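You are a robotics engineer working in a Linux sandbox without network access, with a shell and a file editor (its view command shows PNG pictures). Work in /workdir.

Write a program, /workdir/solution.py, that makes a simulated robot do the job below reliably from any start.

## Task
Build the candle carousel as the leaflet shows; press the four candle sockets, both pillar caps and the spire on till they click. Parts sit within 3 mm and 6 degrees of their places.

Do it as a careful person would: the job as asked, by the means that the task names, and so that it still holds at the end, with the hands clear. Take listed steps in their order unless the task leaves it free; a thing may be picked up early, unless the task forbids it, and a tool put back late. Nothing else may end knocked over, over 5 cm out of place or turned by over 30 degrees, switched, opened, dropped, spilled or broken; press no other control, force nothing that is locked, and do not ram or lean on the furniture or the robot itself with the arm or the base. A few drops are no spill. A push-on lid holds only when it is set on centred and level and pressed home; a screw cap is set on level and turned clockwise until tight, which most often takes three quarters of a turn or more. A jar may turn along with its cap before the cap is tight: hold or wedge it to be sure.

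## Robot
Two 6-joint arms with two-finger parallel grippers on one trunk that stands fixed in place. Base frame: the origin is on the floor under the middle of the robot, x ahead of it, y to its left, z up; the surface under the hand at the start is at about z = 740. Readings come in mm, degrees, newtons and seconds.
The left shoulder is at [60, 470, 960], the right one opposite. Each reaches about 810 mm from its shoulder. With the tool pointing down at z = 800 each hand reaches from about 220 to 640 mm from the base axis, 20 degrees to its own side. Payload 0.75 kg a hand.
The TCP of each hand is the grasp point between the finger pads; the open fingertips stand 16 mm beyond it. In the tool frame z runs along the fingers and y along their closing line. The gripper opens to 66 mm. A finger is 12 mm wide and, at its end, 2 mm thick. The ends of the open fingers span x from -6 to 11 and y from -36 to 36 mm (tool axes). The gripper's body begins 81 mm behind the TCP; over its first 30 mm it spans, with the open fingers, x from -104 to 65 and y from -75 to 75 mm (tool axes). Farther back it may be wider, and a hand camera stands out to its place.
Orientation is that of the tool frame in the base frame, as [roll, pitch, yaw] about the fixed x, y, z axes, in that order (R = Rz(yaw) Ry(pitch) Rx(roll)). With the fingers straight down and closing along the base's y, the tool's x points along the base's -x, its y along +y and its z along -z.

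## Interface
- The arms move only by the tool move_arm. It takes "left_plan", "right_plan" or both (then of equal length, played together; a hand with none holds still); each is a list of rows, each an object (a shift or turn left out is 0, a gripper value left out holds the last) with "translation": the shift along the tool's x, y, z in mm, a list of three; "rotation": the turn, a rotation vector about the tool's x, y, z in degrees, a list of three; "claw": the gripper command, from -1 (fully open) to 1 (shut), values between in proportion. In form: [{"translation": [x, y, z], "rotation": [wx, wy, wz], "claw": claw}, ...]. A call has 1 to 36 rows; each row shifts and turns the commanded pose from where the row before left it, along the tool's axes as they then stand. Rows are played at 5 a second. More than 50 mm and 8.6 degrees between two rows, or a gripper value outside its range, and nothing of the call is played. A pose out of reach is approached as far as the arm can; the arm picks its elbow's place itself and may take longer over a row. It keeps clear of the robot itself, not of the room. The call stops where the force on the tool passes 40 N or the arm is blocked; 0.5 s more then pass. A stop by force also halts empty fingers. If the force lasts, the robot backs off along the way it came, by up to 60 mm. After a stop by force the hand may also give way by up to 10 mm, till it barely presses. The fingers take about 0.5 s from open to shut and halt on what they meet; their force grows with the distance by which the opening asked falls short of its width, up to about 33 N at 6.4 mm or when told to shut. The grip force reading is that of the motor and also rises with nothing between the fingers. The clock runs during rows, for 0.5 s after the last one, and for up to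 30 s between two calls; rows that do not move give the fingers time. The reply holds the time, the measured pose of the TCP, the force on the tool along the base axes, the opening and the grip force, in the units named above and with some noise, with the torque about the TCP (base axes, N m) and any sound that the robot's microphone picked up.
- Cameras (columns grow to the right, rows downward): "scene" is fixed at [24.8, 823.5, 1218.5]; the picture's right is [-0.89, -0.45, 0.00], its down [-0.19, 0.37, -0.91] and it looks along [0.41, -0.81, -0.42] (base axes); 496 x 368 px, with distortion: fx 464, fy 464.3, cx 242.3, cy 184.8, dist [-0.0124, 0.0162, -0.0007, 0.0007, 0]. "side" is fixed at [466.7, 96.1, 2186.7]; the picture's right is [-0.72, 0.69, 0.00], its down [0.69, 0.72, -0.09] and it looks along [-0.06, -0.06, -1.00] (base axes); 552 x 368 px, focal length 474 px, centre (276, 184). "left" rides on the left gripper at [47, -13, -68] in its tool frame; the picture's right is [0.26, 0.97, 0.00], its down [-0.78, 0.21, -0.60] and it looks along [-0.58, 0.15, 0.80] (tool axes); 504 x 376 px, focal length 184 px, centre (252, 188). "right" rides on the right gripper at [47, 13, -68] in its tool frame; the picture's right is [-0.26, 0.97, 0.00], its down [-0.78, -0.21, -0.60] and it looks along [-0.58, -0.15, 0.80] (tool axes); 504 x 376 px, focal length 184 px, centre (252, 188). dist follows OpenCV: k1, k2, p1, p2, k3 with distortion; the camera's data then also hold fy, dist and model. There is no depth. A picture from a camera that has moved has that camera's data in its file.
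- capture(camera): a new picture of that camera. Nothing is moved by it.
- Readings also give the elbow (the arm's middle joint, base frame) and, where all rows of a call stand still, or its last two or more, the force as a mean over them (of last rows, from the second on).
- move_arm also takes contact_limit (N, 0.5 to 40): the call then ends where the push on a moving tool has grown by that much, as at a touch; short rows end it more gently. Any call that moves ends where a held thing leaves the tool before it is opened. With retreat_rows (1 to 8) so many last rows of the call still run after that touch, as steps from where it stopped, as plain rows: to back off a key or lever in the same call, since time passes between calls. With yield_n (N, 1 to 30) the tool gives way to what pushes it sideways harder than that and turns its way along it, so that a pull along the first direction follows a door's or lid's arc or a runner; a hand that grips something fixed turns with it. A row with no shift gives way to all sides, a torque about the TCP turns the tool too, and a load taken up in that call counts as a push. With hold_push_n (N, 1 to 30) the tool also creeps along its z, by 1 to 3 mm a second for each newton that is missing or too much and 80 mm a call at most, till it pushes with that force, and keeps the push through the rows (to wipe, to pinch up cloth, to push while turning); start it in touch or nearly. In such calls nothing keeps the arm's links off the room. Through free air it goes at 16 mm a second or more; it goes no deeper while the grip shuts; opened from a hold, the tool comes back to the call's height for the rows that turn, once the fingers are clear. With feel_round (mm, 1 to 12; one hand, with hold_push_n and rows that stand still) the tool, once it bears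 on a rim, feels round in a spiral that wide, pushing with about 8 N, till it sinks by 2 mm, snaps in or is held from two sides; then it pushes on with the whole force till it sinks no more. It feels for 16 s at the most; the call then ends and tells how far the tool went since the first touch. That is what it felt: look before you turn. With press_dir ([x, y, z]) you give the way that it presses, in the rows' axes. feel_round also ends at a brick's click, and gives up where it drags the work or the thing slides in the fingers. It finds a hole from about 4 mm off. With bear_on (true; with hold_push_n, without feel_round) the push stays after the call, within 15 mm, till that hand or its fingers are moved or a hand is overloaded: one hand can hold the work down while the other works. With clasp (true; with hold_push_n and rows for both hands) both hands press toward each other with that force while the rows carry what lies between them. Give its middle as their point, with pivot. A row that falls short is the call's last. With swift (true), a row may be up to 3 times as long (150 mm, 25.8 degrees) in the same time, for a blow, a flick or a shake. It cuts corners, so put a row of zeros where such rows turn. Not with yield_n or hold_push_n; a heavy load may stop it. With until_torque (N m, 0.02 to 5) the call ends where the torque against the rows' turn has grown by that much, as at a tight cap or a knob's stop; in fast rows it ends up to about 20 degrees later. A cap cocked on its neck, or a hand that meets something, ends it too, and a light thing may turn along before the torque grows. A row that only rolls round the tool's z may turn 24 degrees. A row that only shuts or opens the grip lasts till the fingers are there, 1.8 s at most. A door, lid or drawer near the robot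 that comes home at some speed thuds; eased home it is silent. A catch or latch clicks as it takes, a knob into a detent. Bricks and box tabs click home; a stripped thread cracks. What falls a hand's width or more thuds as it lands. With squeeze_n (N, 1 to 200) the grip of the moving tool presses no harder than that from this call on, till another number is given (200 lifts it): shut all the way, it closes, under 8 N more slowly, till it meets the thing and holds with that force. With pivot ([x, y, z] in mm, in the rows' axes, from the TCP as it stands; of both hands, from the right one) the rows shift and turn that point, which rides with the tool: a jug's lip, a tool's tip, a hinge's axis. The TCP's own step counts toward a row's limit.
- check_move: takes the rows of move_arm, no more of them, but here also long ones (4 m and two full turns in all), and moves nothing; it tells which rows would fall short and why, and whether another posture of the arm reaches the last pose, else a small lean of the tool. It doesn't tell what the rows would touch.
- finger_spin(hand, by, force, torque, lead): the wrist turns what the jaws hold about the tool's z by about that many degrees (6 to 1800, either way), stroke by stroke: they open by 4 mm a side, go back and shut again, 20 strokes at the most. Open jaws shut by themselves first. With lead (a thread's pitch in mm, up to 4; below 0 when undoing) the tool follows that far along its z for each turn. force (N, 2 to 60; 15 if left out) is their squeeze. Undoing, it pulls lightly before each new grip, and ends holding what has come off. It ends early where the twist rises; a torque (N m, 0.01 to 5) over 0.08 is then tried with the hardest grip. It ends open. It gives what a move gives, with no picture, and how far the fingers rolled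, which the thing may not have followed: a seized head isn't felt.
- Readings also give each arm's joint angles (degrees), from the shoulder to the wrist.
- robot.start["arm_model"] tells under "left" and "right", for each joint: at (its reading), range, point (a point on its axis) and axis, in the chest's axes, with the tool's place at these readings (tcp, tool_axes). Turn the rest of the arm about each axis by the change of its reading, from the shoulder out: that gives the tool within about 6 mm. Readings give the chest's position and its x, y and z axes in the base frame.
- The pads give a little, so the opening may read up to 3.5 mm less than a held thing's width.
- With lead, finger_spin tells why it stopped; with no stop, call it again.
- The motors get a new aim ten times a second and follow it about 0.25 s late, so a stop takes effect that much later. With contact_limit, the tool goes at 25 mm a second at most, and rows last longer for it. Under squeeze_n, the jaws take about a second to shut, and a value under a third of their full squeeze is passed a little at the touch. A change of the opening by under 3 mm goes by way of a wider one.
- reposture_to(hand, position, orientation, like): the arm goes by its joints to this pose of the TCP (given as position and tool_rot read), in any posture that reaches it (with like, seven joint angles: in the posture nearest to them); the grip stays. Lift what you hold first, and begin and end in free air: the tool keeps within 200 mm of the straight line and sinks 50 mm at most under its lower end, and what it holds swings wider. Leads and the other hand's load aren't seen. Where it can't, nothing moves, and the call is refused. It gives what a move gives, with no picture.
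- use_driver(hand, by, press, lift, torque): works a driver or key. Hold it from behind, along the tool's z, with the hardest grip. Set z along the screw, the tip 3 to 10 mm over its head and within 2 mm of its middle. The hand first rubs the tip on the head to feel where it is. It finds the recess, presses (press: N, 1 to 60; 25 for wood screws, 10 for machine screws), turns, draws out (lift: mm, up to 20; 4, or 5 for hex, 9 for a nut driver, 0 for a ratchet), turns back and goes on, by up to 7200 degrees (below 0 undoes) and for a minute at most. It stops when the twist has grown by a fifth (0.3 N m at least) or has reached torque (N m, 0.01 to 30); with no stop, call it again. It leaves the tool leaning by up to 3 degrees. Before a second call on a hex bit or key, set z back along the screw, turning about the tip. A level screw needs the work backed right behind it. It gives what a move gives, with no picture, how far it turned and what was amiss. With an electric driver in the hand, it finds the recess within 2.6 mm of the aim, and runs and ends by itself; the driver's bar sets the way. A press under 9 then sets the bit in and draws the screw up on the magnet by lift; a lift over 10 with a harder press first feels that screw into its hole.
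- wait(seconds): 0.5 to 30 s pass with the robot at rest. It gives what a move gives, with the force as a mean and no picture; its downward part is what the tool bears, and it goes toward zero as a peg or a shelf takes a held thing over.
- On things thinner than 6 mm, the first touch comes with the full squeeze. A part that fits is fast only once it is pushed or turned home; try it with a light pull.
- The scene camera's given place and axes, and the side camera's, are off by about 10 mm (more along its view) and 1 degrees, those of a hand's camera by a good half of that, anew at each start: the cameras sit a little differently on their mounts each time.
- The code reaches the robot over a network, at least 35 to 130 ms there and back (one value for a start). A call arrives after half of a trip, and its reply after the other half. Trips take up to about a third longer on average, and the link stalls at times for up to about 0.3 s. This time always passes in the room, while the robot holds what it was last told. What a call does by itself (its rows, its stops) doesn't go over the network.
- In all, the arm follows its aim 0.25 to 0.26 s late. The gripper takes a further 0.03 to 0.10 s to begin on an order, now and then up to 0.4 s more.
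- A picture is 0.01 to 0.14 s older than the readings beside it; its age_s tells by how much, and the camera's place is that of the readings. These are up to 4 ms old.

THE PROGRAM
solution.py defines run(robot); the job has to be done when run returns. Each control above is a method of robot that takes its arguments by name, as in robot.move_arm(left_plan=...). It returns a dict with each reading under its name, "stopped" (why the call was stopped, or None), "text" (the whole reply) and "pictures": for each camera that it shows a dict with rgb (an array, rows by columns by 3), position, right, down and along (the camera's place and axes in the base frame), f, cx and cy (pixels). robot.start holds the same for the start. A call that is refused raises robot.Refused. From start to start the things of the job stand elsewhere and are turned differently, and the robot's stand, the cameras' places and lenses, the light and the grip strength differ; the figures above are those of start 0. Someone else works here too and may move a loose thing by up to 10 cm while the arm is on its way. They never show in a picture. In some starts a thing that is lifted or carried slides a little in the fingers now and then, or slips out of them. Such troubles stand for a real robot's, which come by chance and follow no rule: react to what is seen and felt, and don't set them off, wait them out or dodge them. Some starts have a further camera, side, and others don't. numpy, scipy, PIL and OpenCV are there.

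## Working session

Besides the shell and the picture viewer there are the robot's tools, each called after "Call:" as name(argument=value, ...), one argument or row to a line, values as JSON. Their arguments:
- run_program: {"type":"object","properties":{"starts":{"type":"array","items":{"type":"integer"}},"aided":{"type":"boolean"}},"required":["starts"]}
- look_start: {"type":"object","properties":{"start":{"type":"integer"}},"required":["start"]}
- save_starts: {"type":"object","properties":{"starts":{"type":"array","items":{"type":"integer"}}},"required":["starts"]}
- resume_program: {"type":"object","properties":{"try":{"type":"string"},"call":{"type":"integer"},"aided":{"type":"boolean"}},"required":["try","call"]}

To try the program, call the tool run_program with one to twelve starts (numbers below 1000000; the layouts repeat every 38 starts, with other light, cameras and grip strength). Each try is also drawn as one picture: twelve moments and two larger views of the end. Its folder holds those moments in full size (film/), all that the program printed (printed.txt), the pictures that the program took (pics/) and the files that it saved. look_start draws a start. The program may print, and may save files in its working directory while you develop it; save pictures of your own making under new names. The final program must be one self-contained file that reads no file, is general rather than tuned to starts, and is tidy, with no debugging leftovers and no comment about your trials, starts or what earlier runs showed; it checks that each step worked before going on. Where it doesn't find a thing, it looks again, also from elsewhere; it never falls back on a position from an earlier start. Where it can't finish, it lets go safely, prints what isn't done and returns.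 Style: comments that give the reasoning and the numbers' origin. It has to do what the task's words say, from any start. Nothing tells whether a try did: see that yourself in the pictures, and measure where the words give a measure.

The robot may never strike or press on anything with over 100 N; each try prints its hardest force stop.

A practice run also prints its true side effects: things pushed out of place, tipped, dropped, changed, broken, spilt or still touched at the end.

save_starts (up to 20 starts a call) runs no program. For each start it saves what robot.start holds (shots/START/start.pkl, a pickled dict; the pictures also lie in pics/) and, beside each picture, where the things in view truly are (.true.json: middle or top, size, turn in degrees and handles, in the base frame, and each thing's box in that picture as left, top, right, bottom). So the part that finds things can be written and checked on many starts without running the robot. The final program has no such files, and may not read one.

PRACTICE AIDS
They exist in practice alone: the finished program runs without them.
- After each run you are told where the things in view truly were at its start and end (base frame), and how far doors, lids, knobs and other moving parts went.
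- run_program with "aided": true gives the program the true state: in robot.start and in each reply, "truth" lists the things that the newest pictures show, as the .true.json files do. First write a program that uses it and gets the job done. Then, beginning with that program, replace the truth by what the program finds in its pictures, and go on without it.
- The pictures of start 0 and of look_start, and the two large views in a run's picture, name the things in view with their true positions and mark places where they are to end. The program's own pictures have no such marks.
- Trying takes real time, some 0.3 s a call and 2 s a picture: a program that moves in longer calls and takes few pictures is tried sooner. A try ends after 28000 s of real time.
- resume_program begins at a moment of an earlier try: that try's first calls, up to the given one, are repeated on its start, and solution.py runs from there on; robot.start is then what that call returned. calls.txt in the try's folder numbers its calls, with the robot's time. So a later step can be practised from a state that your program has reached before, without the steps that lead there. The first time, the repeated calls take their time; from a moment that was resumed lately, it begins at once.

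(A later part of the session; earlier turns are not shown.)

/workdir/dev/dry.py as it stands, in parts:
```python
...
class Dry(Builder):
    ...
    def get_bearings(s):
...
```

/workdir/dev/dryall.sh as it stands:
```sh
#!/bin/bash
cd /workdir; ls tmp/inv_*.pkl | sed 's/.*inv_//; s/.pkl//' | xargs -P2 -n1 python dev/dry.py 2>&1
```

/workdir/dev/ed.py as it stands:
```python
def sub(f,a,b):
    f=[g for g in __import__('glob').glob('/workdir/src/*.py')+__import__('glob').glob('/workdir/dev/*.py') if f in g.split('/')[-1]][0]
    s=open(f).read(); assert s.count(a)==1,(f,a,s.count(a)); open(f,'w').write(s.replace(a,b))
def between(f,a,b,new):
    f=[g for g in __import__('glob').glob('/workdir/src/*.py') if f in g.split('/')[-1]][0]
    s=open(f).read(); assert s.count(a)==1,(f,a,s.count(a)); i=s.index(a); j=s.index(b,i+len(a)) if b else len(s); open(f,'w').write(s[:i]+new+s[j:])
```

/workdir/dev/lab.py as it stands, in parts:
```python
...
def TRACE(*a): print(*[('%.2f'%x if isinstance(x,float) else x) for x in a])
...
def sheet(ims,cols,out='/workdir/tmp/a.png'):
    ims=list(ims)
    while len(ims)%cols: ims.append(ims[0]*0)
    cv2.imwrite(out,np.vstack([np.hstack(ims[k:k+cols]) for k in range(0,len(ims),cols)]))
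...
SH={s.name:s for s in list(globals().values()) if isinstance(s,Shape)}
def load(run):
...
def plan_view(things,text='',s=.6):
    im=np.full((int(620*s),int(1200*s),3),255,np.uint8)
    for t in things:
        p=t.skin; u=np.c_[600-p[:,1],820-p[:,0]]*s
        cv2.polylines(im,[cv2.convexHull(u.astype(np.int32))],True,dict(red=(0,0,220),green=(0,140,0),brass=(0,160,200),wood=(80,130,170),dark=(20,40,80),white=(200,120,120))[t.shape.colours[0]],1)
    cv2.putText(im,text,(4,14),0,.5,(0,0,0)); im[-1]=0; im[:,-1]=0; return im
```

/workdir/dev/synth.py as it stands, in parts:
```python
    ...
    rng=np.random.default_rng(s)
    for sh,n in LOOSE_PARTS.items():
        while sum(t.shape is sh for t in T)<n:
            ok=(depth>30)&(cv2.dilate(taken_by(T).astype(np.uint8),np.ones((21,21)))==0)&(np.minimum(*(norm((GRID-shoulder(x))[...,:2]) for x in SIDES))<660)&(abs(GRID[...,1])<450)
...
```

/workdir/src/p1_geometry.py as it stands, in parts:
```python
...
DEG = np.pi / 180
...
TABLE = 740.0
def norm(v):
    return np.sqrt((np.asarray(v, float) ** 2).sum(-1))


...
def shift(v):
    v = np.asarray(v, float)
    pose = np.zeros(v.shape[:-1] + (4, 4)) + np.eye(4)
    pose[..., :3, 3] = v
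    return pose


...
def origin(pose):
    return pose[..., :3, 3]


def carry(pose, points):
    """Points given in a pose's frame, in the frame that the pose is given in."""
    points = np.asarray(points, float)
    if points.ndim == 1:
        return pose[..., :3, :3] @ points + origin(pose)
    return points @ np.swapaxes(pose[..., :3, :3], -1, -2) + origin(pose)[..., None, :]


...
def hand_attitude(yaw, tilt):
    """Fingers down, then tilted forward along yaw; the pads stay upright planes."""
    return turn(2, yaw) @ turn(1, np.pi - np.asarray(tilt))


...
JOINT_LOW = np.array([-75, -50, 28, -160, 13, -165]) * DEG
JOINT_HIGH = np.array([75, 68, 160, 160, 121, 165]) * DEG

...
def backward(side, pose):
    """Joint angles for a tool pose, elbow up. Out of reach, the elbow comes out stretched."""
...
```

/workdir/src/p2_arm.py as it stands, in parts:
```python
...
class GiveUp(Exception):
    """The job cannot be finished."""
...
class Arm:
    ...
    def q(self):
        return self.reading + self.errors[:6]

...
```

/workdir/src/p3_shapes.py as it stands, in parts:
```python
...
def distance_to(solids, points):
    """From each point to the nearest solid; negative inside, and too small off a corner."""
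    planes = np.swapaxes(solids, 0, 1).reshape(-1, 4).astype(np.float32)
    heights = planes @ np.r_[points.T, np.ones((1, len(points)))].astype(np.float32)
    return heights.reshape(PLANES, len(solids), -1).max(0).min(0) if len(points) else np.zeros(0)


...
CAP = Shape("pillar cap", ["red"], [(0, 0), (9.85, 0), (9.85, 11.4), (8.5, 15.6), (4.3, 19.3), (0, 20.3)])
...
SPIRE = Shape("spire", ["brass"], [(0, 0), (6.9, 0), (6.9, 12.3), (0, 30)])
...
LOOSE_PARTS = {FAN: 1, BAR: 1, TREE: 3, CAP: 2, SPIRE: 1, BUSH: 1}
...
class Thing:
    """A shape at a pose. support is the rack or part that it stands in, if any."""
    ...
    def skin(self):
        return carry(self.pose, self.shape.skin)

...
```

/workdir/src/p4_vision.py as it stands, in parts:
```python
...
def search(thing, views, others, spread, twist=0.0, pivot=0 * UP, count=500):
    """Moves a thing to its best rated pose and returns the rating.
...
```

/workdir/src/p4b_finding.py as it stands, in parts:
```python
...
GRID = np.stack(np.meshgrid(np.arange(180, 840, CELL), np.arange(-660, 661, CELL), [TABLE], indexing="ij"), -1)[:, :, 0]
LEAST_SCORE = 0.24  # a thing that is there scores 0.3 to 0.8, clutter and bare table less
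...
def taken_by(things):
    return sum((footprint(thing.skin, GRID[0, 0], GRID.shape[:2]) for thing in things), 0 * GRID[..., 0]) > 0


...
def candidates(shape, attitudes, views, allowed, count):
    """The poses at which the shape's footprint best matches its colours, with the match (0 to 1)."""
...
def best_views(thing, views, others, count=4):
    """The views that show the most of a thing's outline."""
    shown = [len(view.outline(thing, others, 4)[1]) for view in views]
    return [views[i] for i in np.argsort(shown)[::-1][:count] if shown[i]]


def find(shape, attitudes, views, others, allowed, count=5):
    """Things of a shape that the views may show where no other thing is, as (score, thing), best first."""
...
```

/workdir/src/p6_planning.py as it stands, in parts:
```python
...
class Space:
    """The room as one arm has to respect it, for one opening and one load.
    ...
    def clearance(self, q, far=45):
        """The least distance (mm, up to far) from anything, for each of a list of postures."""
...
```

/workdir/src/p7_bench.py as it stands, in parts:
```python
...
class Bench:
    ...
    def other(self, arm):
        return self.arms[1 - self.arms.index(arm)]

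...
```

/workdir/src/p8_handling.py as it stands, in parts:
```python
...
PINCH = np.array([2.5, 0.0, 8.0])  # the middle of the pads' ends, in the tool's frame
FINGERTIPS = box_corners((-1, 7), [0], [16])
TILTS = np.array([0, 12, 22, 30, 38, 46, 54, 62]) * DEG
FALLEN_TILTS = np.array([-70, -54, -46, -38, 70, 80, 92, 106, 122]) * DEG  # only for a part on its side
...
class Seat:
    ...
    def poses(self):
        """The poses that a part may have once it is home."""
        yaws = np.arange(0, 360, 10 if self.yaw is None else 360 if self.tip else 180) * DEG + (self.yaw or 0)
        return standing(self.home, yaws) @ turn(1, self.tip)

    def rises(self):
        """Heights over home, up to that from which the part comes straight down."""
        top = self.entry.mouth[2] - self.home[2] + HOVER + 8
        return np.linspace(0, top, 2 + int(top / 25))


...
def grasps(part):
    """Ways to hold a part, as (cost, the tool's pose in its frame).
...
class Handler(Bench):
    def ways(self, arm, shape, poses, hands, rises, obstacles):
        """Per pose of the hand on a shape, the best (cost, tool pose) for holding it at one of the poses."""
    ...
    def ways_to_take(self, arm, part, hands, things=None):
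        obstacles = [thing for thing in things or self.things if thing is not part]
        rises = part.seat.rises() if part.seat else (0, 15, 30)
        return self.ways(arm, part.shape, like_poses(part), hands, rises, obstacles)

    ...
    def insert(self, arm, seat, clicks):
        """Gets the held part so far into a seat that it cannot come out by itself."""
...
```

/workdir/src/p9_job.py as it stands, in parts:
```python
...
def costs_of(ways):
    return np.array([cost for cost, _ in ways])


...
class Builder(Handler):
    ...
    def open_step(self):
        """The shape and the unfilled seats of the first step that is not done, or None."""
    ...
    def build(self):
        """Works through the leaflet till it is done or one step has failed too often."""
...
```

```bash
cd /workdir && cp -r src tmp/src_016 && cat > tmp/e.py <<'EOF'
import sys; sys.path.insert(0,'/workdir/dev')
from ed import *
between('p4b','def find(shape','def table_depth','''def find(shape, attitudes, views, others, allowed, count=5):
    """Things of a shape that the views may show where no other thing is, as (merit, thing), best first."""
    found, level = [], carry(attitudes[0], shape.skin)[:, 2].min()
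    taken = taken_by([other for other in others if other.skin[:, 2].max() > TABLE + level + 6])
    for pose, match in candidates(shape, attitudes, views, allowed & ~taken, count):
        thing = Thing(shape, pose)
        near = best_views(thing, views, others)
        spread = 6 + shape.size / 12
        search(thing, near, others, [spread, spread, 0, 0, 0, 7 * DEG * (len(attitudes) > 1)],
               (shape.symmetry or 0) / 2 * (len(attitudes) == 1), shape.middle)
        score = search(thing, near, others, [2, 2, 1.5, 0, 0, 0], count=60)
        # The search may end on a neighbour's edges: a rack's shaded wall looks like the cross bar.
        core = (thing.skin + thing.middle) / 2
        buried = max([(distance_to(other.solids, core) < -1).mean() for other in others], default=0)
        TRACE("    candidate", shape.name, origin(thing.pose), match, score, len(near), buried)
        if score > LEAST_SCORE and buried < 0.25:
            found.append((score + match, thing))
    found.sort(key=lambda pair: -pair[0])
    return [(merit, thing) for i, (merit, thing) in enumerate(found)
            if all(norm(thing.middle - better.middle) > shape.size for _, better in found[:i])]


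''')
EOF
python tmp/e.py && V=1 python - <<'EOF' 2>&1 | grep -v "^ *rack" | head -80
import sys; sys.path.insert(0,'/workdir/dev')
import os
from dry import *
for r in ['016_start78','016_start81']:
    d=Dry(r); d.get_bearings()
EOF
```

```text
    candidate base [563.34 -93.73 739.46] 0.9310991 0.7945850281688004 4 0
    candidate candle rack [426.69 193.82 739.23] 0.6437799 0.5492699782000966 4 0.0
    candidate candle rack [ 653.88 -349.03  739.77] 0.6051046 0.39326226714543155 4 0.0
    candidate candle rack [ 657.74 -299.65  740.2 ] 0.39464816 0.24102398888956275 4 0.0
    candidate candle rack [424.58 132.16 739.37] 0.3619311 0.26564666468364273 4 0.0
    candidate fan [635.67 194.2  739.49] 0.5252754 0.5359602480099691 4 0.0
    candidate fan [650.15 164.68 740.05] 0.30607858 0.05145467287233658 4 0.0
    candidate fan [667.5  185.51 739.83] 0.27108234 0.06851203273655196 4 0.0
    candidate fan [615.2  168.94 739.99] 0.22959237 0.06233618099057967 4 0.0
    candidate cross bar [ 425.69 -304.36  739.11] 0.8061916 0.6699766031752628 4 0.0
    candidate cross bar [ 420.57 -331.3   739.08] 0.53822494 0.34230209618055774 4 0.0
    candidate cross bar [ 438.63 -233.65  739.35] 0.5173409 0.3844612966212279 4 0.0
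    candidate cross bar [ 611.59 -376.79  740.8 ] 0.37585008 0.6822684498312378 4 1.0
    candidate tree [ 544.54 -265.34  739.1 ] 0.69875425 0.6139698363459339 4 0.0
    candidate tree [ 529.28 -416.99  738.95] 0.66164446 0.6178003458966372 4 0.0
    candidate tree [ 701.71 -115.89  738.8 ] 0.62844086 0.47174227241921424 4 0.0
    candidate tree [ 538.44 -440.47  740.09] 0.2191684 0.01656636932725695 4 0.0
    candidate tree [ 552.51 -274.96  739.19] 0.1944428 0.042076417957426754 4 0.0
    candidate tree [ 702.02 -115.83  738.65] 0.1927621 0.472350788569864 4 0.0
    candidate pillar cap [395.51 -94.09 739.66] 0.6829184 0.6149708409031969 4 0.0
    candidate pillar cap [ 486.21 -340.58  738.69] 0.6366513 0.5445403569154001 4 0.0
    candidate pillar cap [471.79 293.29 740.14] 0.08624897 0.14227810580059633 4 1.0
    candidate spire [ 372.76 -260.03  740.04] 0.53551805 0.3921836496641581 4 0.0
    candidate spire [399.16 303.9  740.17] 0.21055001 0.05333949228582836 4 0.28125
    candidate spire [ 372.78 -261.16  739.32] 0.08760772 0.3943526161757143 4 0.0
    candidate bush [ 501.5  -249.56  739.61] 0.58475137 0.5480655929260659 4 0.0
    candidate bush [ 576.89 -413.61  739.55] 0.505162 -0.0011807786235906316 4 0.0
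    candidate bush [ 672.67 -117.41  740.1 ] 0.4831558 0.027973291348287438 4 0.0
    candidate bush [ 578.65 -393.06  739.9 ] 0.4789293 0.040887002055360035 4 0.0
    candidate base [543.74  68.99 739.71] 0.9331161 0.8001207745387441 4 0
    candidate candle rack [ 586.49 -202.08  740.27] 0.7314906 0.5099108543455534 4 0.0
    candidate candle rack [364.45 325.28 739.61] 0.6714417 0.5741794248416667 4 0.0
    candidate candle rack [ 588.64 -144.51  739.7 ] 0.43217823 0.2851272821745312 4 0.0
    candidate candle rack [ 584.56 -259.81  740.24] 0.4048624 0.2885701730313339 4 0.0
    candidate fan [613.88 335.68 740.05] 0.5245258 0.5177201940613554 4 0.0
    candidate fan [625.3  306.33 739.81] 0.30267984 0.05413116611672241 4 0.0
    candidate fan [638.87 332.39 739.94] 0.28065634 0.07601236138971142 4 0.0
    candidate fan [587.68 285.09 740.22] 0.21367827 0.01288045827886778 4 0.0
    candidate cross bar [388.89 -50.17 738.84] 0.69126076 0.7442739736027555 4 0.0
    candidate cross bar [391.92 -12.41 739.07] 0.47793457 0.33678205090289304 4 0.0
    candidate cross bar [386.23 -83.67 739.23] 0.46643108 0.3553949835459225 4 0.0
    candidate cross bar [396.14  39.45 739.29] 0.25902337 0.22576625075686654 4 0.0
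    candidate tree [323.46  55.58 739.94] 0.706763 0.564533270582463 4 0.0
    candidate tree [ 376.07 -311.52  740.49] 0.7008226 0.6155832796445799 3 0.0
    candidate tree [ 570.2  -380.43  740.03] 0.65379715 0.6177658342767036 4 0.0
    candidate tree [ 570.27 -380.54  740.09] 0.21696205 0.6191558122431806 4 0.0
    candidate tree [323.34  55.12 739.44] 0.14197697 0.597367583220262 4 0.0
    candidate tree [ 569.98 -380.31  740.54] 0.13343184 0.6133504911740576 4 0.0
    candidate pillar cap [ 336.58 -238.91  739.8 ] 0.61382353 0.6577792951163116 3 0.0
    candidate pillar cap [ 685.74 -129.43  740.  ] 0.43259582 0.402278845890381 4 0.0
    candidate pillar cap [386.86 432.15 739.81] 0.2029842 0.11854976870792547 4 1.0
    candidate pillar cap [405.85 332.78 740.04] 0.18280555 0.07450573953986399 4 1.0
    candidate pillar cap [394.74 463.1  739.94] 0.17702596 0.020137183886925338 4 0.0
    candidate spire [326.15 424.49 740.23] 0.2206612 0.05908170852674398 3 0.65625
    candidate spire [317.98 450.74 740.11] 0.163404 0.0018428893991464964 3 0.0
    candidate spire [ 683.46 -183.03  740.26] 0.14481345 0.25590606304687513 4 0.0
    candidate bush [ 458.41 -208.18  740.34] 0.62609893 0.5360382644241153 4 0.0
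    candidate bush [ 564.63 -372.99  740.7 ] 0.4773544 0.3231805561837262 4 0.35555555555555557
    candidate bush [ 516.11 -284.72  739.93] 0.4506811 0.025433115374704714 4 0.0
    candidate bush [ 517.79 -255.8   739.62] 0.43514645 0.012945653503678023 4 0.0
```

```bash
cd /workdir && cat > tmp/e.py <<'EOF'
import sys; sys.path.insert(0,'/workdir/dev')
from ed import *
sub('p1','[75, 68, 160, 160, 121, 165]','[75, 69.5, 160, 160, 121, 165]')
sub('p8','[0, 12, 22, 30, 38, 46, 54, 62]','[0, 12, 22, 30, 36, 41, 46, 50, 55, 62]')
EOF
python tmp/e.py; python - <<'EOF'
import pickle,numpy as np
np.set_printoptions(precision=0,suppress=True)
C=pickle.load(open('/workdir/tmp/caps.pkl','rb'))
for k,v in C.items(): print(k,[(n,p[:2],round(float(q),2)) for n,p,q in v])
EOF
cat tmp/dd.py; time python dev/dry.py 016_start81 016_start96
```

```text
0 [('pillar cap', array([ 416., -112.]), 0.58), ('pillar cap', array([284., -56.]), 0.58), ('spire', array([ 416., -420.]), 0.13)]
1 [('pillar cap', array([272.,  72.]), 0.62), ('pillar cap', array([416., 128.]), 0.62), ('spire', array([ 648., -304.]), 0.27)]
2 [('pillar cap', array([ 488., -344.]), 0.62), ('pillar cap', array([396., -96.]), 0.61), ('spire', array([ 376., -260.]), 0.24)]
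3 [('pillar cap', array([ 424., -380.]), 0.62), ('pillar cap', array([332.,  64.]), 0.59), ('spire', array([ 388., -260.]), 0.25)]
4 [('pillar cap', array([ 580., -400.]), 0.61), ('pillar cap', array([600., -48.]), 0.58), ('spire', array([ 404., -192.]), 0.26)]
5 [('pillar cap', array([ 336., -244.]), 0.62), ('pillar cap', array([ 684., -140.]), 0.36), ('spire', array([ 672., -172.]), 0.12)]
6 [('pillar cap', array([ 448., -364.]), 0.54), ('pillar cap', array([344., 136.]), 0.48), ('spire', array([ 524., -112.]), 0.24)]
7 [('pillar cap', array([368., -68.]), 0.59), ('pillar cap', array([364.,  76.]), 0.46), ('spire', array([468., -76.]), 0.31)]
8 [('pillar cap', array([388., 116.]), 0.6), ('pillar cap', array([ 440., -304.]), 0.57), ('spire', array([ 396., -252.]), 0.21)]
9 [('pillar cap', array([ 632., -112.]), 0.61), ('pillar cap', array([ 436., -372.]), 0.48), ('spire', array([ 392., -264.]), 0.32)]
10 [('pillar cap', array([ 400., -192.]), 0.65), ('pillar cap', array([344., -40.]), 0.56), ('spire', array([ 444., -360.]), 0.22)]
11 [('pillar cap', array([336., 104.]), 0.56), ('pillar cap', array([656., 120.]), 0.29), ('spire', array([ 480., -220.]), 0.3)]
12 [('pillar cap', array([ 468., -200.]), 0.58), ('pillar cap', array([460., 232.]), 0.5), ('spire', array([ 548., -372.]), 0.3)]
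13 [('pillar cap', array([588., -56.]), 0.58), ('pillar cap', array([408., 160.]), 0.5), ('spire', array([ 344., -256.]), 0.31)]
14 [('pillar cap', array([ 432., -304.]), 0.62), ('pillar cap', array([308.,  72.]), 0.62), ('spire', array([ 344., -316.]), 0.27)]
15 [('pillar cap', array([376., -60.]), 0.62), ('pillar cap', array([ 396., -172.]), 0.42), ('spire', array([324., -88.]), 0.25)]
16 [('pillar cap', array([340., 156.]), 0.63), ('pillar cap', array([ 384., -148.]), 0.29), ('spire', array([ 648., -196.]), 0.1)]
17 [('pillar cap', array([ 456., -156.]), 0.58), ('pillar cap', array([ 664., -340.]), 0.46), ('spire', array([580., -24.]), 0.18)]
18 [('pillar cap', array([384., -12.]), 0.66), ('pillar cap', array([ 388., -316.]), 0.66), ('spire', array([ 636., -352.]), 0.4)]
19 [('pillar cap', array([ 472., -200.]), 0.62), ('pillar cap', array([ 336., -392.]), 0.57), ('spire', array([ 272., -136.]), 0.26)]
20 [('pillar cap', array([ 624., -344.]), 0.57), ('pillar cap', array([ 740., -204.]), 0.44), ('spire', array([ 492., -292.]), 0.31)]
21 [('pillar cap', array([ 360., -232.]), 0.57), ('pillar cap', array([ 352., -124.]), 0.43), ('spire', array([572., -80.]), 0.22)]
22 [('pillar cap', array([ 424., -320.]), 0.65), ('pillar cap', array([ 332., -132.]), 0.52), ('spire', array([ 504., -364.]), 0.36)]
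23 [('pillar cap', array([ 396., -320.]), 0.58), ('pillar cap', array([ 456., -156.]), 0.56), ('spire', array([ 396., -188.]), 0.16)]
24 [('pillar cap', array([ 452., -352.]), 0.57), ('pillar cap', array([ 280., -140.]), 0.55), ('spire', array([ 432., -480.]), 0.25)]
25 [('pillar cap', array([400.,  76.]), 0.54), ('pillar cap', array([440., 160.]), 0.51), ('spire', array([436.,  -4.]), 0.18)]
26 [('pillar cap', array([376., -36.]), 0.65), ('pillar cap', array([ 356., -384.]), 0.64), ('spire', array([ 396., -172.]), 0.32)]
27 [('pillar cap', array([ 384., -276.]), 0.59), ('pillar cap', array([328.,  80.]), 0.47), ('spire', array([ 480., -240.]), 0.26)]
28 [('pillar cap', array([280., -20.]), 0.57), ('pillar cap', array([ 320., -324.]), 0.27), ('spire', array([ 612., -140.]), 0.21)]
29 [('pillar cap', array([ 472., -224.]), 0.59), ('pillar cap', array([ 336., -116.]), 0.42), ('spire', array([ 544., -344.]), 0.25)]
30 [('pillar cap', array([380., -52.]), 0.65), ('pillar cap', array([308., -16.]), 0.62), ('spire', array([400., 124.]), 0.3)]
31 [('pillar cap', array([ 344., -112.]), 0.62), ('pillar cap', array([396., -40.]), 0.61), ('spire', array([392., -80.]), 0.23)]
32 [('pillar cap', array([324., 212.]), 0.63), ('pillar cap', array([324.,  76.]), 0.61), ('spire', array([340., -56.]), 0.21)]
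33 [('pillar cap', array([620., -64.]), 0.58), ('pillar cap', array([ 712., -340.]), 0.51), ('spire', array([ 500., -196.]), 0.26)]
34 [('pillar cap', array([ 632., -160.]), 0.48), ('pillar cap', array([ 404., -456.]), 0.32), ('spire', array([ 428., -368.]), 0.32)]
35 [('pillar cap', array([ 336., -204.]), 0.65), ('pillar cap', array([ 340., -268.]), 0.49), ('spire', array([ 472., -368.]), 0.4)]
36 [('pillar cap', array([276.,  -4.]), 0.62), ('pillar cap', array([ 712., -188.]), 0.57), ('spire', array([ 424., -160.]), 0.27)]
37 [('pillar cap', array([ 340., -112.]), 0.62), ('pillar cap', array([304.,  48.]), 0.49), ('spire', array([ 436., -308.]), 0.27)]
import sys; sys.path.insert(0,'/workdir/dev')
from dry import *
for run in sys.argv[1:]:
  d=Dry(run)
  try: d.build()
  except GiveUp as e:
    shape,seats=d.open_step(); print(run,' '.join(OUT[-6:]))
    for t in d.things:
        if t.built: print(t.shape.name[-6:],origin(t.pose)[:2].round(),end=' ')
    print()
    parts=[t for t in d.things if t.shape is shape and not t.built]; hands=np.array([h for _,h in grasps(parts[0])])
    for arm in d.arms:
        for p in parts: print(arm.side,'take',origin(p.pose),d.costs_to_take(arm,p))
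        for s in seats: print(arm.side,'put',s.mouth,costs_of(d.ways(arm,shape,s.poses(),hands,s.rises(),d.things)))
start81 (544,69)->(444,-4) y-84 aside:bar2 socL5 socL4 socL3 socL3 busR2 turR1 treL4 treR4 turn100/-99 treR5 pilR3 pilR2 canL2~ canR3 canL3 canL4 canL3 barR7 capR4 capR7 fanL2 spiR3 | cpu 23 rows 1046s
start96 (437,83)->(412,20) y73 socL4 socL3 socL3 socL2 busR2 turR1 treL4 treR5 turn110/-106 treR7 pilR6 pilR2 canL2~ canR3 canL4 canL2 canL2 barR3 capR4 capR37 fanL2 spiR2 | cpu 21 rows 1003s
real	0m45.316s
user	0m45.107s
sys	0m0.112s
```

```bash
cd /workdir && cat > tmp/d2.py <<'EOF'
import sys; sys.path.insert(0,'/workdir/dev')
from dry import *
d=Dry('016_start96')
adv=Dry.advance
def a2(s,shape,seats):
    if shape is CAP and len(seats)==1: raise GiveUp('x')
    adv(s,shape,seats)
Dry.advance=a2
try: d.build()
except GiveUp: pass
p=[t for t in d.things if t.shape is CAP and not t.built][0]; arm=d.arms[1]
print(origin(p.pose))
sp=Space('right',35.7,[t for t in d.things if t is not p])
hands=[h for _,h in grasps(p)]
shape,seats=d.open_step()
print('put',costs_of(d.ways(arm,CAP,seats[0].poses(),hands,seats[0].rises(),d.things)))
for (c,pose),t in zip(d.ways_to_take(arm,p,hands),TILTS):
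    if pose is not None: q=backward('right',pose); print(t/DEG,c,q/DEG,sp.clearance(q[None]),origin(pose))
for t in (36,41,46,50,55,62):
    for yaw in range(-20,80,20):
        pose=shift(origin(p.pose)+[0,0,13.5])@hand_attitude(yaw*DEG,t*DEG)@shift(-PINCH); q=backward('right',pose); print(t,yaw,q/DEG,sp.clearance(q[None]))
sheet([plan_view(d.things,s=.9)],1)
EOF
python tmp/d2.py
```

```text
[ 735.18 -212.1   740.47]
put [0.87 0.55 0.56 0.71 1.09 1.62 2.1  2.23 2.44 2.72]
46.0 34.11071098710296 [21.14 67.53 45.97 -2.33 20.53  2.98] [3.21] [ 731.41 -213.48  761.32]
36 -20 [ 28.    82.06  11.23 -29.09  63.96  55.66] [12.54]
36 0 [ 24.92  82.19  11.23 -17.7   54.53  31.09] [16.61]
36 20 [21.09 77.6  20.61 -0.89 45.8   1.5 ] [16.17]
36 40 [ 17.22  82.2   11.23  16.36  53.89 -28.58] [16.52]
36 60 [ 14.05  82.07  11.23  28.31  62.97 -53.67] [11.27]
41 -20 [ 28.97  83.12  11.23 -34.51  60.88  59.43] [13.87]
41 0 [ 25.5   76.16  25.68 -24.59  42.74  38.37] [12.1]
41 20 [21.11 70.53 37.22 -1.41 31.26  2.04] [12.1]
41 40 [ 16.69  74.97  28.11  23.44  40.74 -36.21] [10.48]
41 60 [ 13.1   83.14  11.23  33.69  59.71 -57.47] [12.28]
46 -20 [ 29.9   84.31  11.23 -40.39  58.11  63.71] [4.74]
46 0 [ 26.05  71.69  37.31 -35.29  33.16  49.4 ] [3.21]
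46 20 [21.14 67.53 45.97 -2.33 20.53  2.98] [3.21]
46 40 [ 16.17  70.92  38.9   34.03  31.29 -47.05] [3.21]
46 60 [ 12.2   84.34  11.23  39.58  56.75 -61.84] [4.06]
50 -20 [ 30.6   85.35  11.23 -45.44  56.18  67.52] [-2.72]
50 0 [ 26.48  69.99  43.04 -46.57  28.06  60.74] [-3.94]
50 20 [21.16 66.19 51.03 -4.   12.81  4.65] [-3.94]
50 40 [ 15.78  69.3   44.47  45.71  26.05 -58.77] [-3.94]
50 60 [ 11.51  85.39  11.23  44.68  54.66 -65.76] [-3.15]
55 -20 [ 31.42  86.75  11.23 -52.18  54.16  72.74] [-5.87]
55 0 [ 26.99  68.98  48.16 -64.49  24.32  78.64] [-5.11]
55 20 [ 21.18  65.41  55.83 -14.4    3.89  15.04] [-5.11]
55 40 [ 15.31  68.35  49.51  65.03  22.17 -78.08] [-5.11]
55 60 [ 10.71  86.8   11.23  51.53  52.47 -71.17] [-2.43]
62 -20 [ 32.43  88.87  11.23 -62.27  52.24  80.75] [-6.67]
62 0 [ 27.62  69.01  52.8  -91.89  24.17 105.87] [-6.78]
62 20 [  21.21   65.57   60.4  -172.33    8.03  172.97] [-6.78]
62 40 [  14.73   68.41   54.12   95.09   22.24 -107.99] [-7.57]
62 60 [  9.72  82.58  24.07  67.02  47.53 -87.33] [-6.78]
```

View /workdir/tmp/a.png

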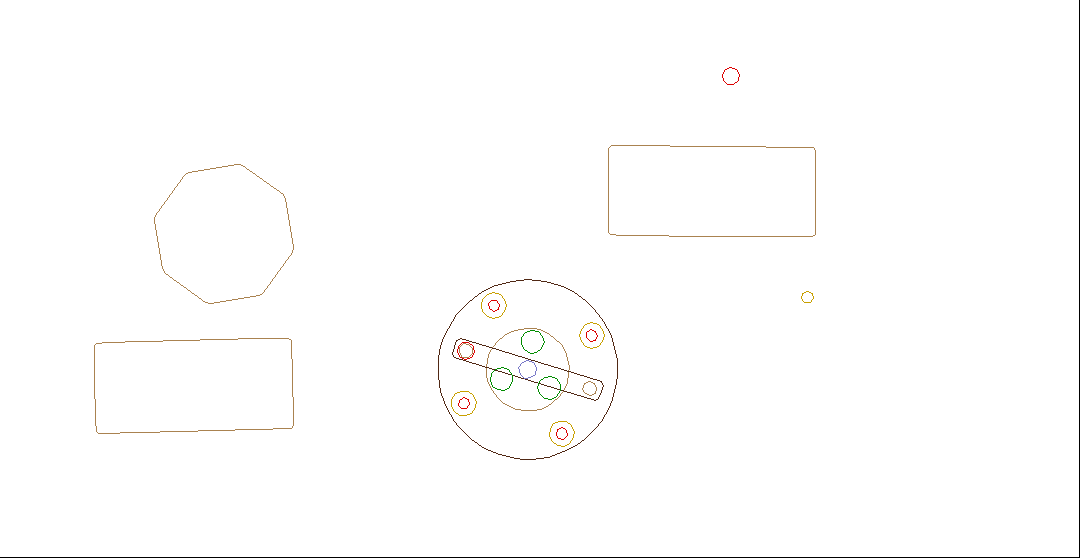

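```bash
cd /workdir && cat > tmp/e.py <<'EOF'
import sys; sys.path.insert(0,'/workdir/dev')
from ed import *
sub('p8','[0, 12, 22, 30, 36, 41, 46, 50, 55, 62]','[0, 12, 22, 30, 36, 40, 43, 46, 50, 55, 62]')
sub('synth','''    for sh,n in LOOSE_PARTS.items():
''','''    T=[t for t in T if t.shape not in (CAP,SPIRE)]
    if GRID[0,165,0]-depth[0,165]>min(t.skin[:,0].min() for t in T): depth=GRID[...,0]-250
    for n,p,q in pickle.load(open('/workdir/tmp/caps.pkl','rb'))[s]:
        t=Thing(SH[n],shift([*p[:2],TABLE]))
        if not (taken_by([t])&(cv2.dilate(taken_by(T).astype(np.uint8),np.ones((5,5)))>0)).any(): T.append(t)
        else: print('rnd',n,end=' ')
    for sh,n in LOOSE_PARTS.items():
''')
EOF
python tmp/e.py; python dev/synth.py; (dev/dryall.sh > tmp/dry.txt 2>&1 &) ; grep -A14 "^MOVE pillar " runs/016_start81/trace.txt | head -5; awk '/^MOVE pillar /{c++} c==1' runs/016_start81/trace.txt | grep -v "#\|viewpoint" | sed -n 8,90p
```

```text
0 edge 228 minx 253; 1 edge 240 minx 263; 2 edge 340 minx 370; 3 edge 248 minx 258; 4 edge 252 minx 271; 5 edge 284 minx 308; 6 edge 292 minx 304; 7 edge 332 minx 355; 8 edge 288 minx 308; 9 edge 250 minx 267; 10 edge 292 minx 315; 11 edge 284 minx 284; 12 edge 296 minx 308; 13 edge 300 minx 327; 14 edge 250 minx 267; 15 edge 204 minx 225; 16 edge 256 minx 263; 17 edge 244 minx 262; 18 edge 240 minx 276; 19 edge 260 minx 263; 20 edge 300 minx 331; 21 edge 260 minx 276; 22 edge 236 minx 254; 23 edge 232 minx 268; 24 edge 240 minx 268; 25 edge 340 minx 359; 26 edge 250 minx 258; 27 edge 264 minx 319; 28 edge 228 minx 266; 29 edge 276 minx 301; 30 edge 260 minx 275; 31 edge 260 minx 319; 32 edge 260 minx 315; 33 edge 288 minx 313; 34 edge 250 minx 259; 35 edge 300 minx 327; 36 edge 232 minx 264; 37 edge 228 minx 255; MOVE pillar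 right cost 4.44 tilt 46 [590.0 -123.1 742.9] [461.3 81.2 757.6] final
  viewpoint right 2.42 193.20 0.00
  travel right [523.8 -129.6 905.3] gap 11.17 miss [-0.2 -1.5 -1.2 -0.3 -0.0 -0.2]
  #111 right
   carrier [-1.3 0.0 2.1 0.1 0.2 -0.2] 0.90
    inch right want [1.2 -1.0 -2.3] step [3.1 -3.6 -1.7] miss [-0.6 1.0 -0.2]
    inch right want [-0.6 1.0 -0.2] step [-1.1 3.1 2.9] miss [-0.1 1.2 0.4]
    inch right want [-0.1 1.2 0.4] step [1.4 1.7 1.7] miss [-0.6 -1.0 -1.4]
    inch right want [-0.6 -1.0 -1.4] step [-0.2 -3.2 4.2] miss [-0.1 -0.8 -0.6]
    inch right want [-0.1 -0.8 -0.6] step [0.1 0.0 -0.1] miss [0.3 -0.3 0.1]
  shut 14.60 moved [-0.5 -0.7 -1.0]
  travel left [380.0 470.0 1000.0] gap 45.00 miss [-1.0 0.5 -1.0 -0.1 0.1 -0.1]
  travel right [457.3 79.8 861.1] gap 13.32 miss [1.8 -0.5 2.5 -0.1 -0.4 -0.0]
  travel left [517.2 173.1 813.2] gap 37.72 miss [-1.3 -1.1 -0.4 -0.4 0.2 0.1]
   carrier [-0.5 -0.2 0.6 -0.0 0.5 0.0] 0.80
   gauge 0.24 [84.1 90.1] off [-3.4 0.6 14.4] lean 1.14 [0.3 0.3 -0.0 -0.1 0.7 -0.2]
   carrier [0.4 0.6 0.4 -0.0 0.5 -0.0] 0.83
   gauge 0.22 [80.8 94.7] off [-2.2 -2.4 14.2] lean 0.41 [0.7 0.1 -0.5 -0.0 -0.9 -0.1]
   carrier [0.2 0.7 0.7 -0.0 0.5 0.0] 0.84
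   gauge 0.25 [79.6 95.4] off [-1.9 -1.5 16.8] lean 1.66 [-0.1 -0.1 1.9 -0.9 1.3 -0.9]
    inch right want [1.9 1.5 0.0] step [2.5 4.0 5.0] miss [0.5 -1.2 -1.2]
    inch right want [0.5 -1.2 -1.2] step [-0.1 -1.2 3.7] miss [-0.1 -0.3 -1.1]
    inch right want [-0.1 -0.3 -1.7] step [-0.8 0.3 -3.8] miss [-0.3 0.1 -1.6]
    inch right want [-0.3 0.1 -3.3] step [-0.9 1.9 -1.4] miss [-0.3 0.1 -2.8]
    inch right want [-0.3 0.1 -4.5] step [-0.3 0.7 -3.6] miss [0.7 0.5 0.9]
    inch right want [0.7 0.5 -0.8] step [1.2 -2.0 1.1] miss [0.4 -0.4 -1.2]
    inch right want [0.4 -0.4 -2.9] step [0.8 1.4 -4.6] miss [-0.2 -0.8 -2.0]
    inch right want [-0.2 -0.8 -3.7] step [-1.0 0.6 -2.2] miss [-0.5 -0.8 -3.6]
  lowered 1.69 of 13 [0.5 0.8 -1.7] False 7.01
   carrier [-0.2 0.3 0.6 -0.0 0.5 -0.2] 0.83
   gauge 0.24 [80.6 96.0] off [-2.0 -2.3 14.4] lean 2.40 [0.4 0.0 0.0 0.1 -0.2 -0.1]
   carrier [-0.0 0.3 0.7 -0.1 0.5 -0.1] 0.83
   gauge 0.23 [81.1 94.8] off [-2.9 -2.4 13.9] lean 1.12 [-0.6 -0.0 0.3 1.1 0.4 1.2]
   carrier [-0.2 0.3 0.6 -0.0 0.6 -0.2] 0.83
   gauge 0.25 [81.8 96.5] off [-2.4 0.2 18.1] lean 0.26 [0.1 -0.0 -0.3 0.0 -0.1 -0.0]
    inch right want [2.4 -0.2 -0.1] step [6.4 0.0 5.1] miss [-1.4 0.3 -0.4]
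    inch right want [-1.4 0.3 -0.4] step [-3.8 1.0 0.6] miss [0.0 0.1 -0.1]
    inch right want [0.1 0.2 -1.7] step [0.4 -0.0 -4.3] miss [0.0 0.5 -0.2]
    inch right want [0.0 0.5 -1.9] step [1.7 -1.1 -1.6] miss [0.1 -0.2 -1.2]
    inch right want [0.1 -0.2 -2.9] step [-0.1 -0.2 -3.6] miss [-0.7 0.2 0.5]
    inch right want [-0.7 0.2 -1.2] step [-1.5 1.2 0.9] miss [-0.5 0.4 0.0]
    inch right want [-0.5 0.4 -1.7] step [0.6 2.0 0.3] miss [-0.6 -0.0 -1.6]
    inch right want [-0.6 -0.0 -3.3] step [-0.5 -1.9 -6.2] miss [-1.1 -0.6 -3.1]
  lowered 2.06 of 13 [1.1 0.6 -2.1] False 4.02
   carrier [-0.2 0.5 0.6 0.0 0.5 -0.2] 0.84
   gauge 0.26 [84.1 96.5] off [-2.7 0.5 18.2] lean 1.17 [0.4 0.0 -0.1 -0.3 0.4 -0.7]
    inch right want [2.7 -0.5 -0.2] step [6.8 -0.3 5.0] miss [-1.3 1.5 -0.4]
    inch right want [-1.3 1.5 -0.4] step [-4.1 1.0 -2.0] miss [-0.0 0.5 0.3]
    inch right want [0.3 0.5 -1.7] step [1.5 1.8 -0.1] miss [-0.1 0.6 -1.0]
    inch right want [-0.1 0.6 -2.7] step [-1.0 -1.2 -6.8] miss [-0.3 -0.1 0.2]
    inch right want [-0.3 -0.1 -1.5] step [-0.0 0.4 1.2] miss [-0.2 -0.0 -1.0]
    inch right want [-0.2 -0.0 -2.7] step [1.0 -1.0 -3.4] miss [-0.0 -0.5 -1.0]
    inch right want [-0.0 -0.5 -2.7] step [0.2 -0.0 -1.1] miss [-0.0 -0.1 -1.3]
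    inch right want [-0.0 -0.1 -3.0] step [-0.1 -0.3 -2.6] miss [-0.3 -0.4 -3.0]
  lowered 2.49 of 13 [0.3 0.4 -2.5] False 5.89
   carrier [-0.3 0.4 0.7 -0.0 0.6 -0.2] 0.84
   gauge 0.27 [81.8 95.3] off [-2.9 0.9 17.9] lean 1.83 [0.0 0.0 -0.1 -0.2 0.1 -0.1]
   carrier [0.2 0.5 0.8 -0.0 0.5 -0.1] 0.81
   gauge 0.23 [77.3 97.6] off [-1.1 -1.8 17.9] lean 0.54 [-0.2 0.0 0.5 1.3 0.1 1.4]
    inch right want [1.1 1.8 0.0] step [2.0 4.5 5.0] miss [-0.7 -1.0 -0.6]
    inch right want [-0.7 -1.0 -0.6] step [-2.4 -0.1 3.2] miss [0.4 -0.6 -0.3]
    inch right want [-1.7 -0.1 -1.7] step [-2.6 1.2 1.4] miss [1.0 -0.3 -1.2]
    inch right want [1.0 -0.3 -2.9] step [4.1 0.2 -7.6] miss [0.3 -1.4 -0.9]
    inch right want [0.3 -1.4 -2.6] step [-0.4 -2.2 2.0] miss [0.8 -0.8 -0.7]
    inch right want [0.8 -0.8 -2.4] step [0.1 -0.2 -1.5] miss [-0.5 -0.6 -2.3]
    inch right want [-0.5 -0.6 -4.0] step [-0.8 3.3 -6.9] miss [-2.0 -0.4 -0.9]
    inch right want [-2.0 -0.4 -2.6] step [-1.5 -1.6 2.0] miss [-2.1 -0.3 -2.5]
    inch right want [-2.1 -0.3 -4.2] step [-0.3 -0.8 -3.6] miss [-2.9 -0.6 -4.0]
  lowered 2.71 of 13 [2.9 0.6 -2.7] False 8.37
TROUBLE the pillar does not go in
  travel left [380.0 470.0 1000.0] gap 38.91 miss [0.2 -0.1 -0.9 -0.3 0.2 0.1]
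  travel right [456.4 78.8 863.6] gap 14.60 miss [1.1 0.3 3.0 0.4 -0.5 0.1]
  travel left [542.6 158.9 841.1] gap 43.45 miss [-0.1 -0.5 1.1 -0.2 -0.1 -0.1]
   carrier [-0.5 0.4 0.8 0.0 0.6 -0.2] 0.82
   gauge 0.25 [83.4 94.7] off [-2.6 -1.0 15.7] lean 0.81 [-0.4 0.0 -0.5 0.9 0.1 1.0]
   carrier [-0.3 0.4 0.6 0.0 0.6 0.2] 0.84
   gauge 0.27 [85.3 95.6] off [-2.5 1.2 17.6] lean 0.45 [0.4 0.0 -0.1 0.0 -0.0 -0.0]
    inch right want [2.5 -1.2 0.0] step [6.7 -0.8 5.3] miss [-0.8 1.3 -0.3]
    inch right want [-0.8 1.3 -0.3] step [-4.0 0.8 -2.2] miss [0.0 0.3 -1.0]
    inch right want [0.0 0.3 -1.7] step [1.2 2.5 1.3] miss [-0.7 -0.4 -1.4]
    inch right want [-0.7 -0.4 -3.1] step [0.1 0.3 -3.5] miss [-0.5 -0.2 1.1]
    inch right want [-0.5 -0.2 -0.6] step [-0.5 -1.0 2.4] miss [-0.7 -0.6 -1.1]
    inch right want [-0.7 -0.6 -2.8] step [0.7 -1.1 -1.8] miss [-0.6 -0.5 -2.7]
  lowered -1.49 of 13 [0.6 0.5 1.5] False 2.57
   carrier [0.2 0.5 0.7 -0.0 0.5 0.1] 0.81
   gauge 0.25 [83.9 93.4] off [-4.6 0.7 14.0] lean 1.67 [-0.2 -0.0 0.1 0.6 0.2 0.6]
   carrier [0.2 0.4 0.9 -0.1 0.5 0.1] 0.81
   gauge 0.26 [83.2 96.6] off [-0.5 -0.6 15.5] lean 0.20 [0.0 0.0 0.1 0.1 -0.3 0.2]
```

```bash
cd /workdir && for r in 76 79 81 90 96 101 109; do awk -v r=$r '/^MOVE|^ASIDE/{if(n>1)print r, name, s; name=$2" "$3; s=""; n=0} /lowered/{n++; t=$0; sub(/^[^[]*/,"",t); sub(/ (False|True).*/,"",t); s=s" "t} END{if(n>1)print r,name,s}' runs/016_start$r/trace.txt; done
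```

```text
76   [1.0 -1.7 1.8] [0.9 -1.2 -6.8]
76 pillar right  [1.4 2.0 -1.5] [2.0 3.0 -13.5]
76 cross bar  [0.0 -0.1 1.0] [0.2 0.8 -11.9] [0.6 0.5 -35.1] [0.2 1.5 3.0] [0.5 0.9 -0.2] [-0.2 1.0 -2.5] [0.9 1.2 -17.4]
76 pillar cap  [0.3 0.7 2.2] [1.1 1.6 -7.6]
79 bush right  [1.2 1.0 -2.1] [0.4 0.8 -9.9]
79 turntable right  [1.4 1.4 0.1] [2.9 3.3 -11.0]
79 tree right  [0.5 0.4 2.8] [0.1 1.8 -6.1]
79 pillar right  [0.4 0.4 -1.6] [0.2 0.4 2.2] [0.4 1.7 2.8] [1.4 0.3 -12.9]
79 candle left  [1.1 -2.7 0.1] [2.1 -2.7 -15.6]
79 cross bar  [1.2 0.5 1.9] [-0.1 0.2 -34.4] [0.9 2.0 -17.4]
81 cross bar  [1.8 1.8 0.0] [1.2 -0.8 -6.7]
81 tree right  [0.7 0.9 -0.6] [0.8 0.6 -0.6] [0.4 0.5 -0.7] [1.0 0.7 -5.9]
81 pillar right  [0.5 0.8 -1.7] [1.1 0.6 -2.1] [0.3 0.4 -2.5] [2.9 0.6 -2.7] [0.6 0.5 1.5] [0.7 1.3 -2.1] [1.0 1.4 -0.9] [1.4 1.0 1.1] [2.1 2.4 -12.0]
81 cross bar  [-0.2 -0.4 -35.1] [0.6 -0.3 3.0] [0.5 -1.7 -17.4]
81 pillar cap  [0.0 0.9 2.3] [0.5 1.6 -8.4]
90 tree right  [0.5 0.4 0.1] [1.4 -1.0 -5.8]
90 pillar right  [1.6 1.7 -2.1] [2.9 2.8 -13.1]
90 cross bar  [0.3 0.6 -34.2] [0.1 2.0 -17.5]
96 tree right  [0.4 0.3 2.9] [1.5 -1.5 -7.6]
96 bush right  [1.1 0.7 -1.6] [1.2 1.0 -10.1]
96 pillar right  [1.5 2.8 -2.2] [0.6 0.9 -13.3]
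96 candle left  [0.4 -0.3 -1.1] [0.2 -0.4 -14.7]
96 cross bar  [-0.4 -1.7 -33.6] [0.0 -0.4 -17.9]
101 pillar cap  [1.4 -0.9 -0.8] [1.9 -1.6 -5.9]
101 bush right  [1.1 0.5 -1.6] [0.6 0.7 -10.1]
101 tree right  [0.7 1.8 -0.1] [-0.1 2.3 -5.8]
101 pillar right  [1.8 1.4 -1.4] [0.8 0.1 -1.3] [-0.3 1.4 1.9] [1.4 1.2 -1.2] [0.6 0.8 -1.4] [0.6 0.1 -2.5] [1.9 2.0 -2.5] [1.0 0.9 -2.5] [0.8 0.8 -13.0]
101 candle right  [0.8 1.6 0.4] [1.3 0.3 -2.1] [1.0 0.7 -2.7] [1.5 1.9 -0.6] [1.1 1.5 -15.3]
101 candle left  [0.9 -0.6 -1.2] [0.4 -1.1 -15.4]
101 cross bar  [0.8 0.3 -1.1] [0.6 1.0 -5.2] [0.3 0.3 -33.0] [0.6 2.1 -17.7]
101 spire right  [0.3 1.0 2.1] [0.2 0.4 -6.5]
109 tree left  [2.4 -1.6 1.6] [2.0 1.9 -6.3]
109 pillar right  [0.3 0.7 -1.7] [0.1 0.2 2.6] [0.4 0.9 -0.3] [1.2 0.4 -2.4] [0.6 0.6 -2.1] [0.9 1.0 -1.6] [0.3 0.3 -2.3] [0.9 -0.2 -2.7] [1.1 1.1 -13.1]
109 candle left  [0.8 -1.3 -1.4] [-0.1 -0.1 -15.5]
109 cross bar  [0.0 0.0 -37.2] [2.0 3.1 -18.1]
```

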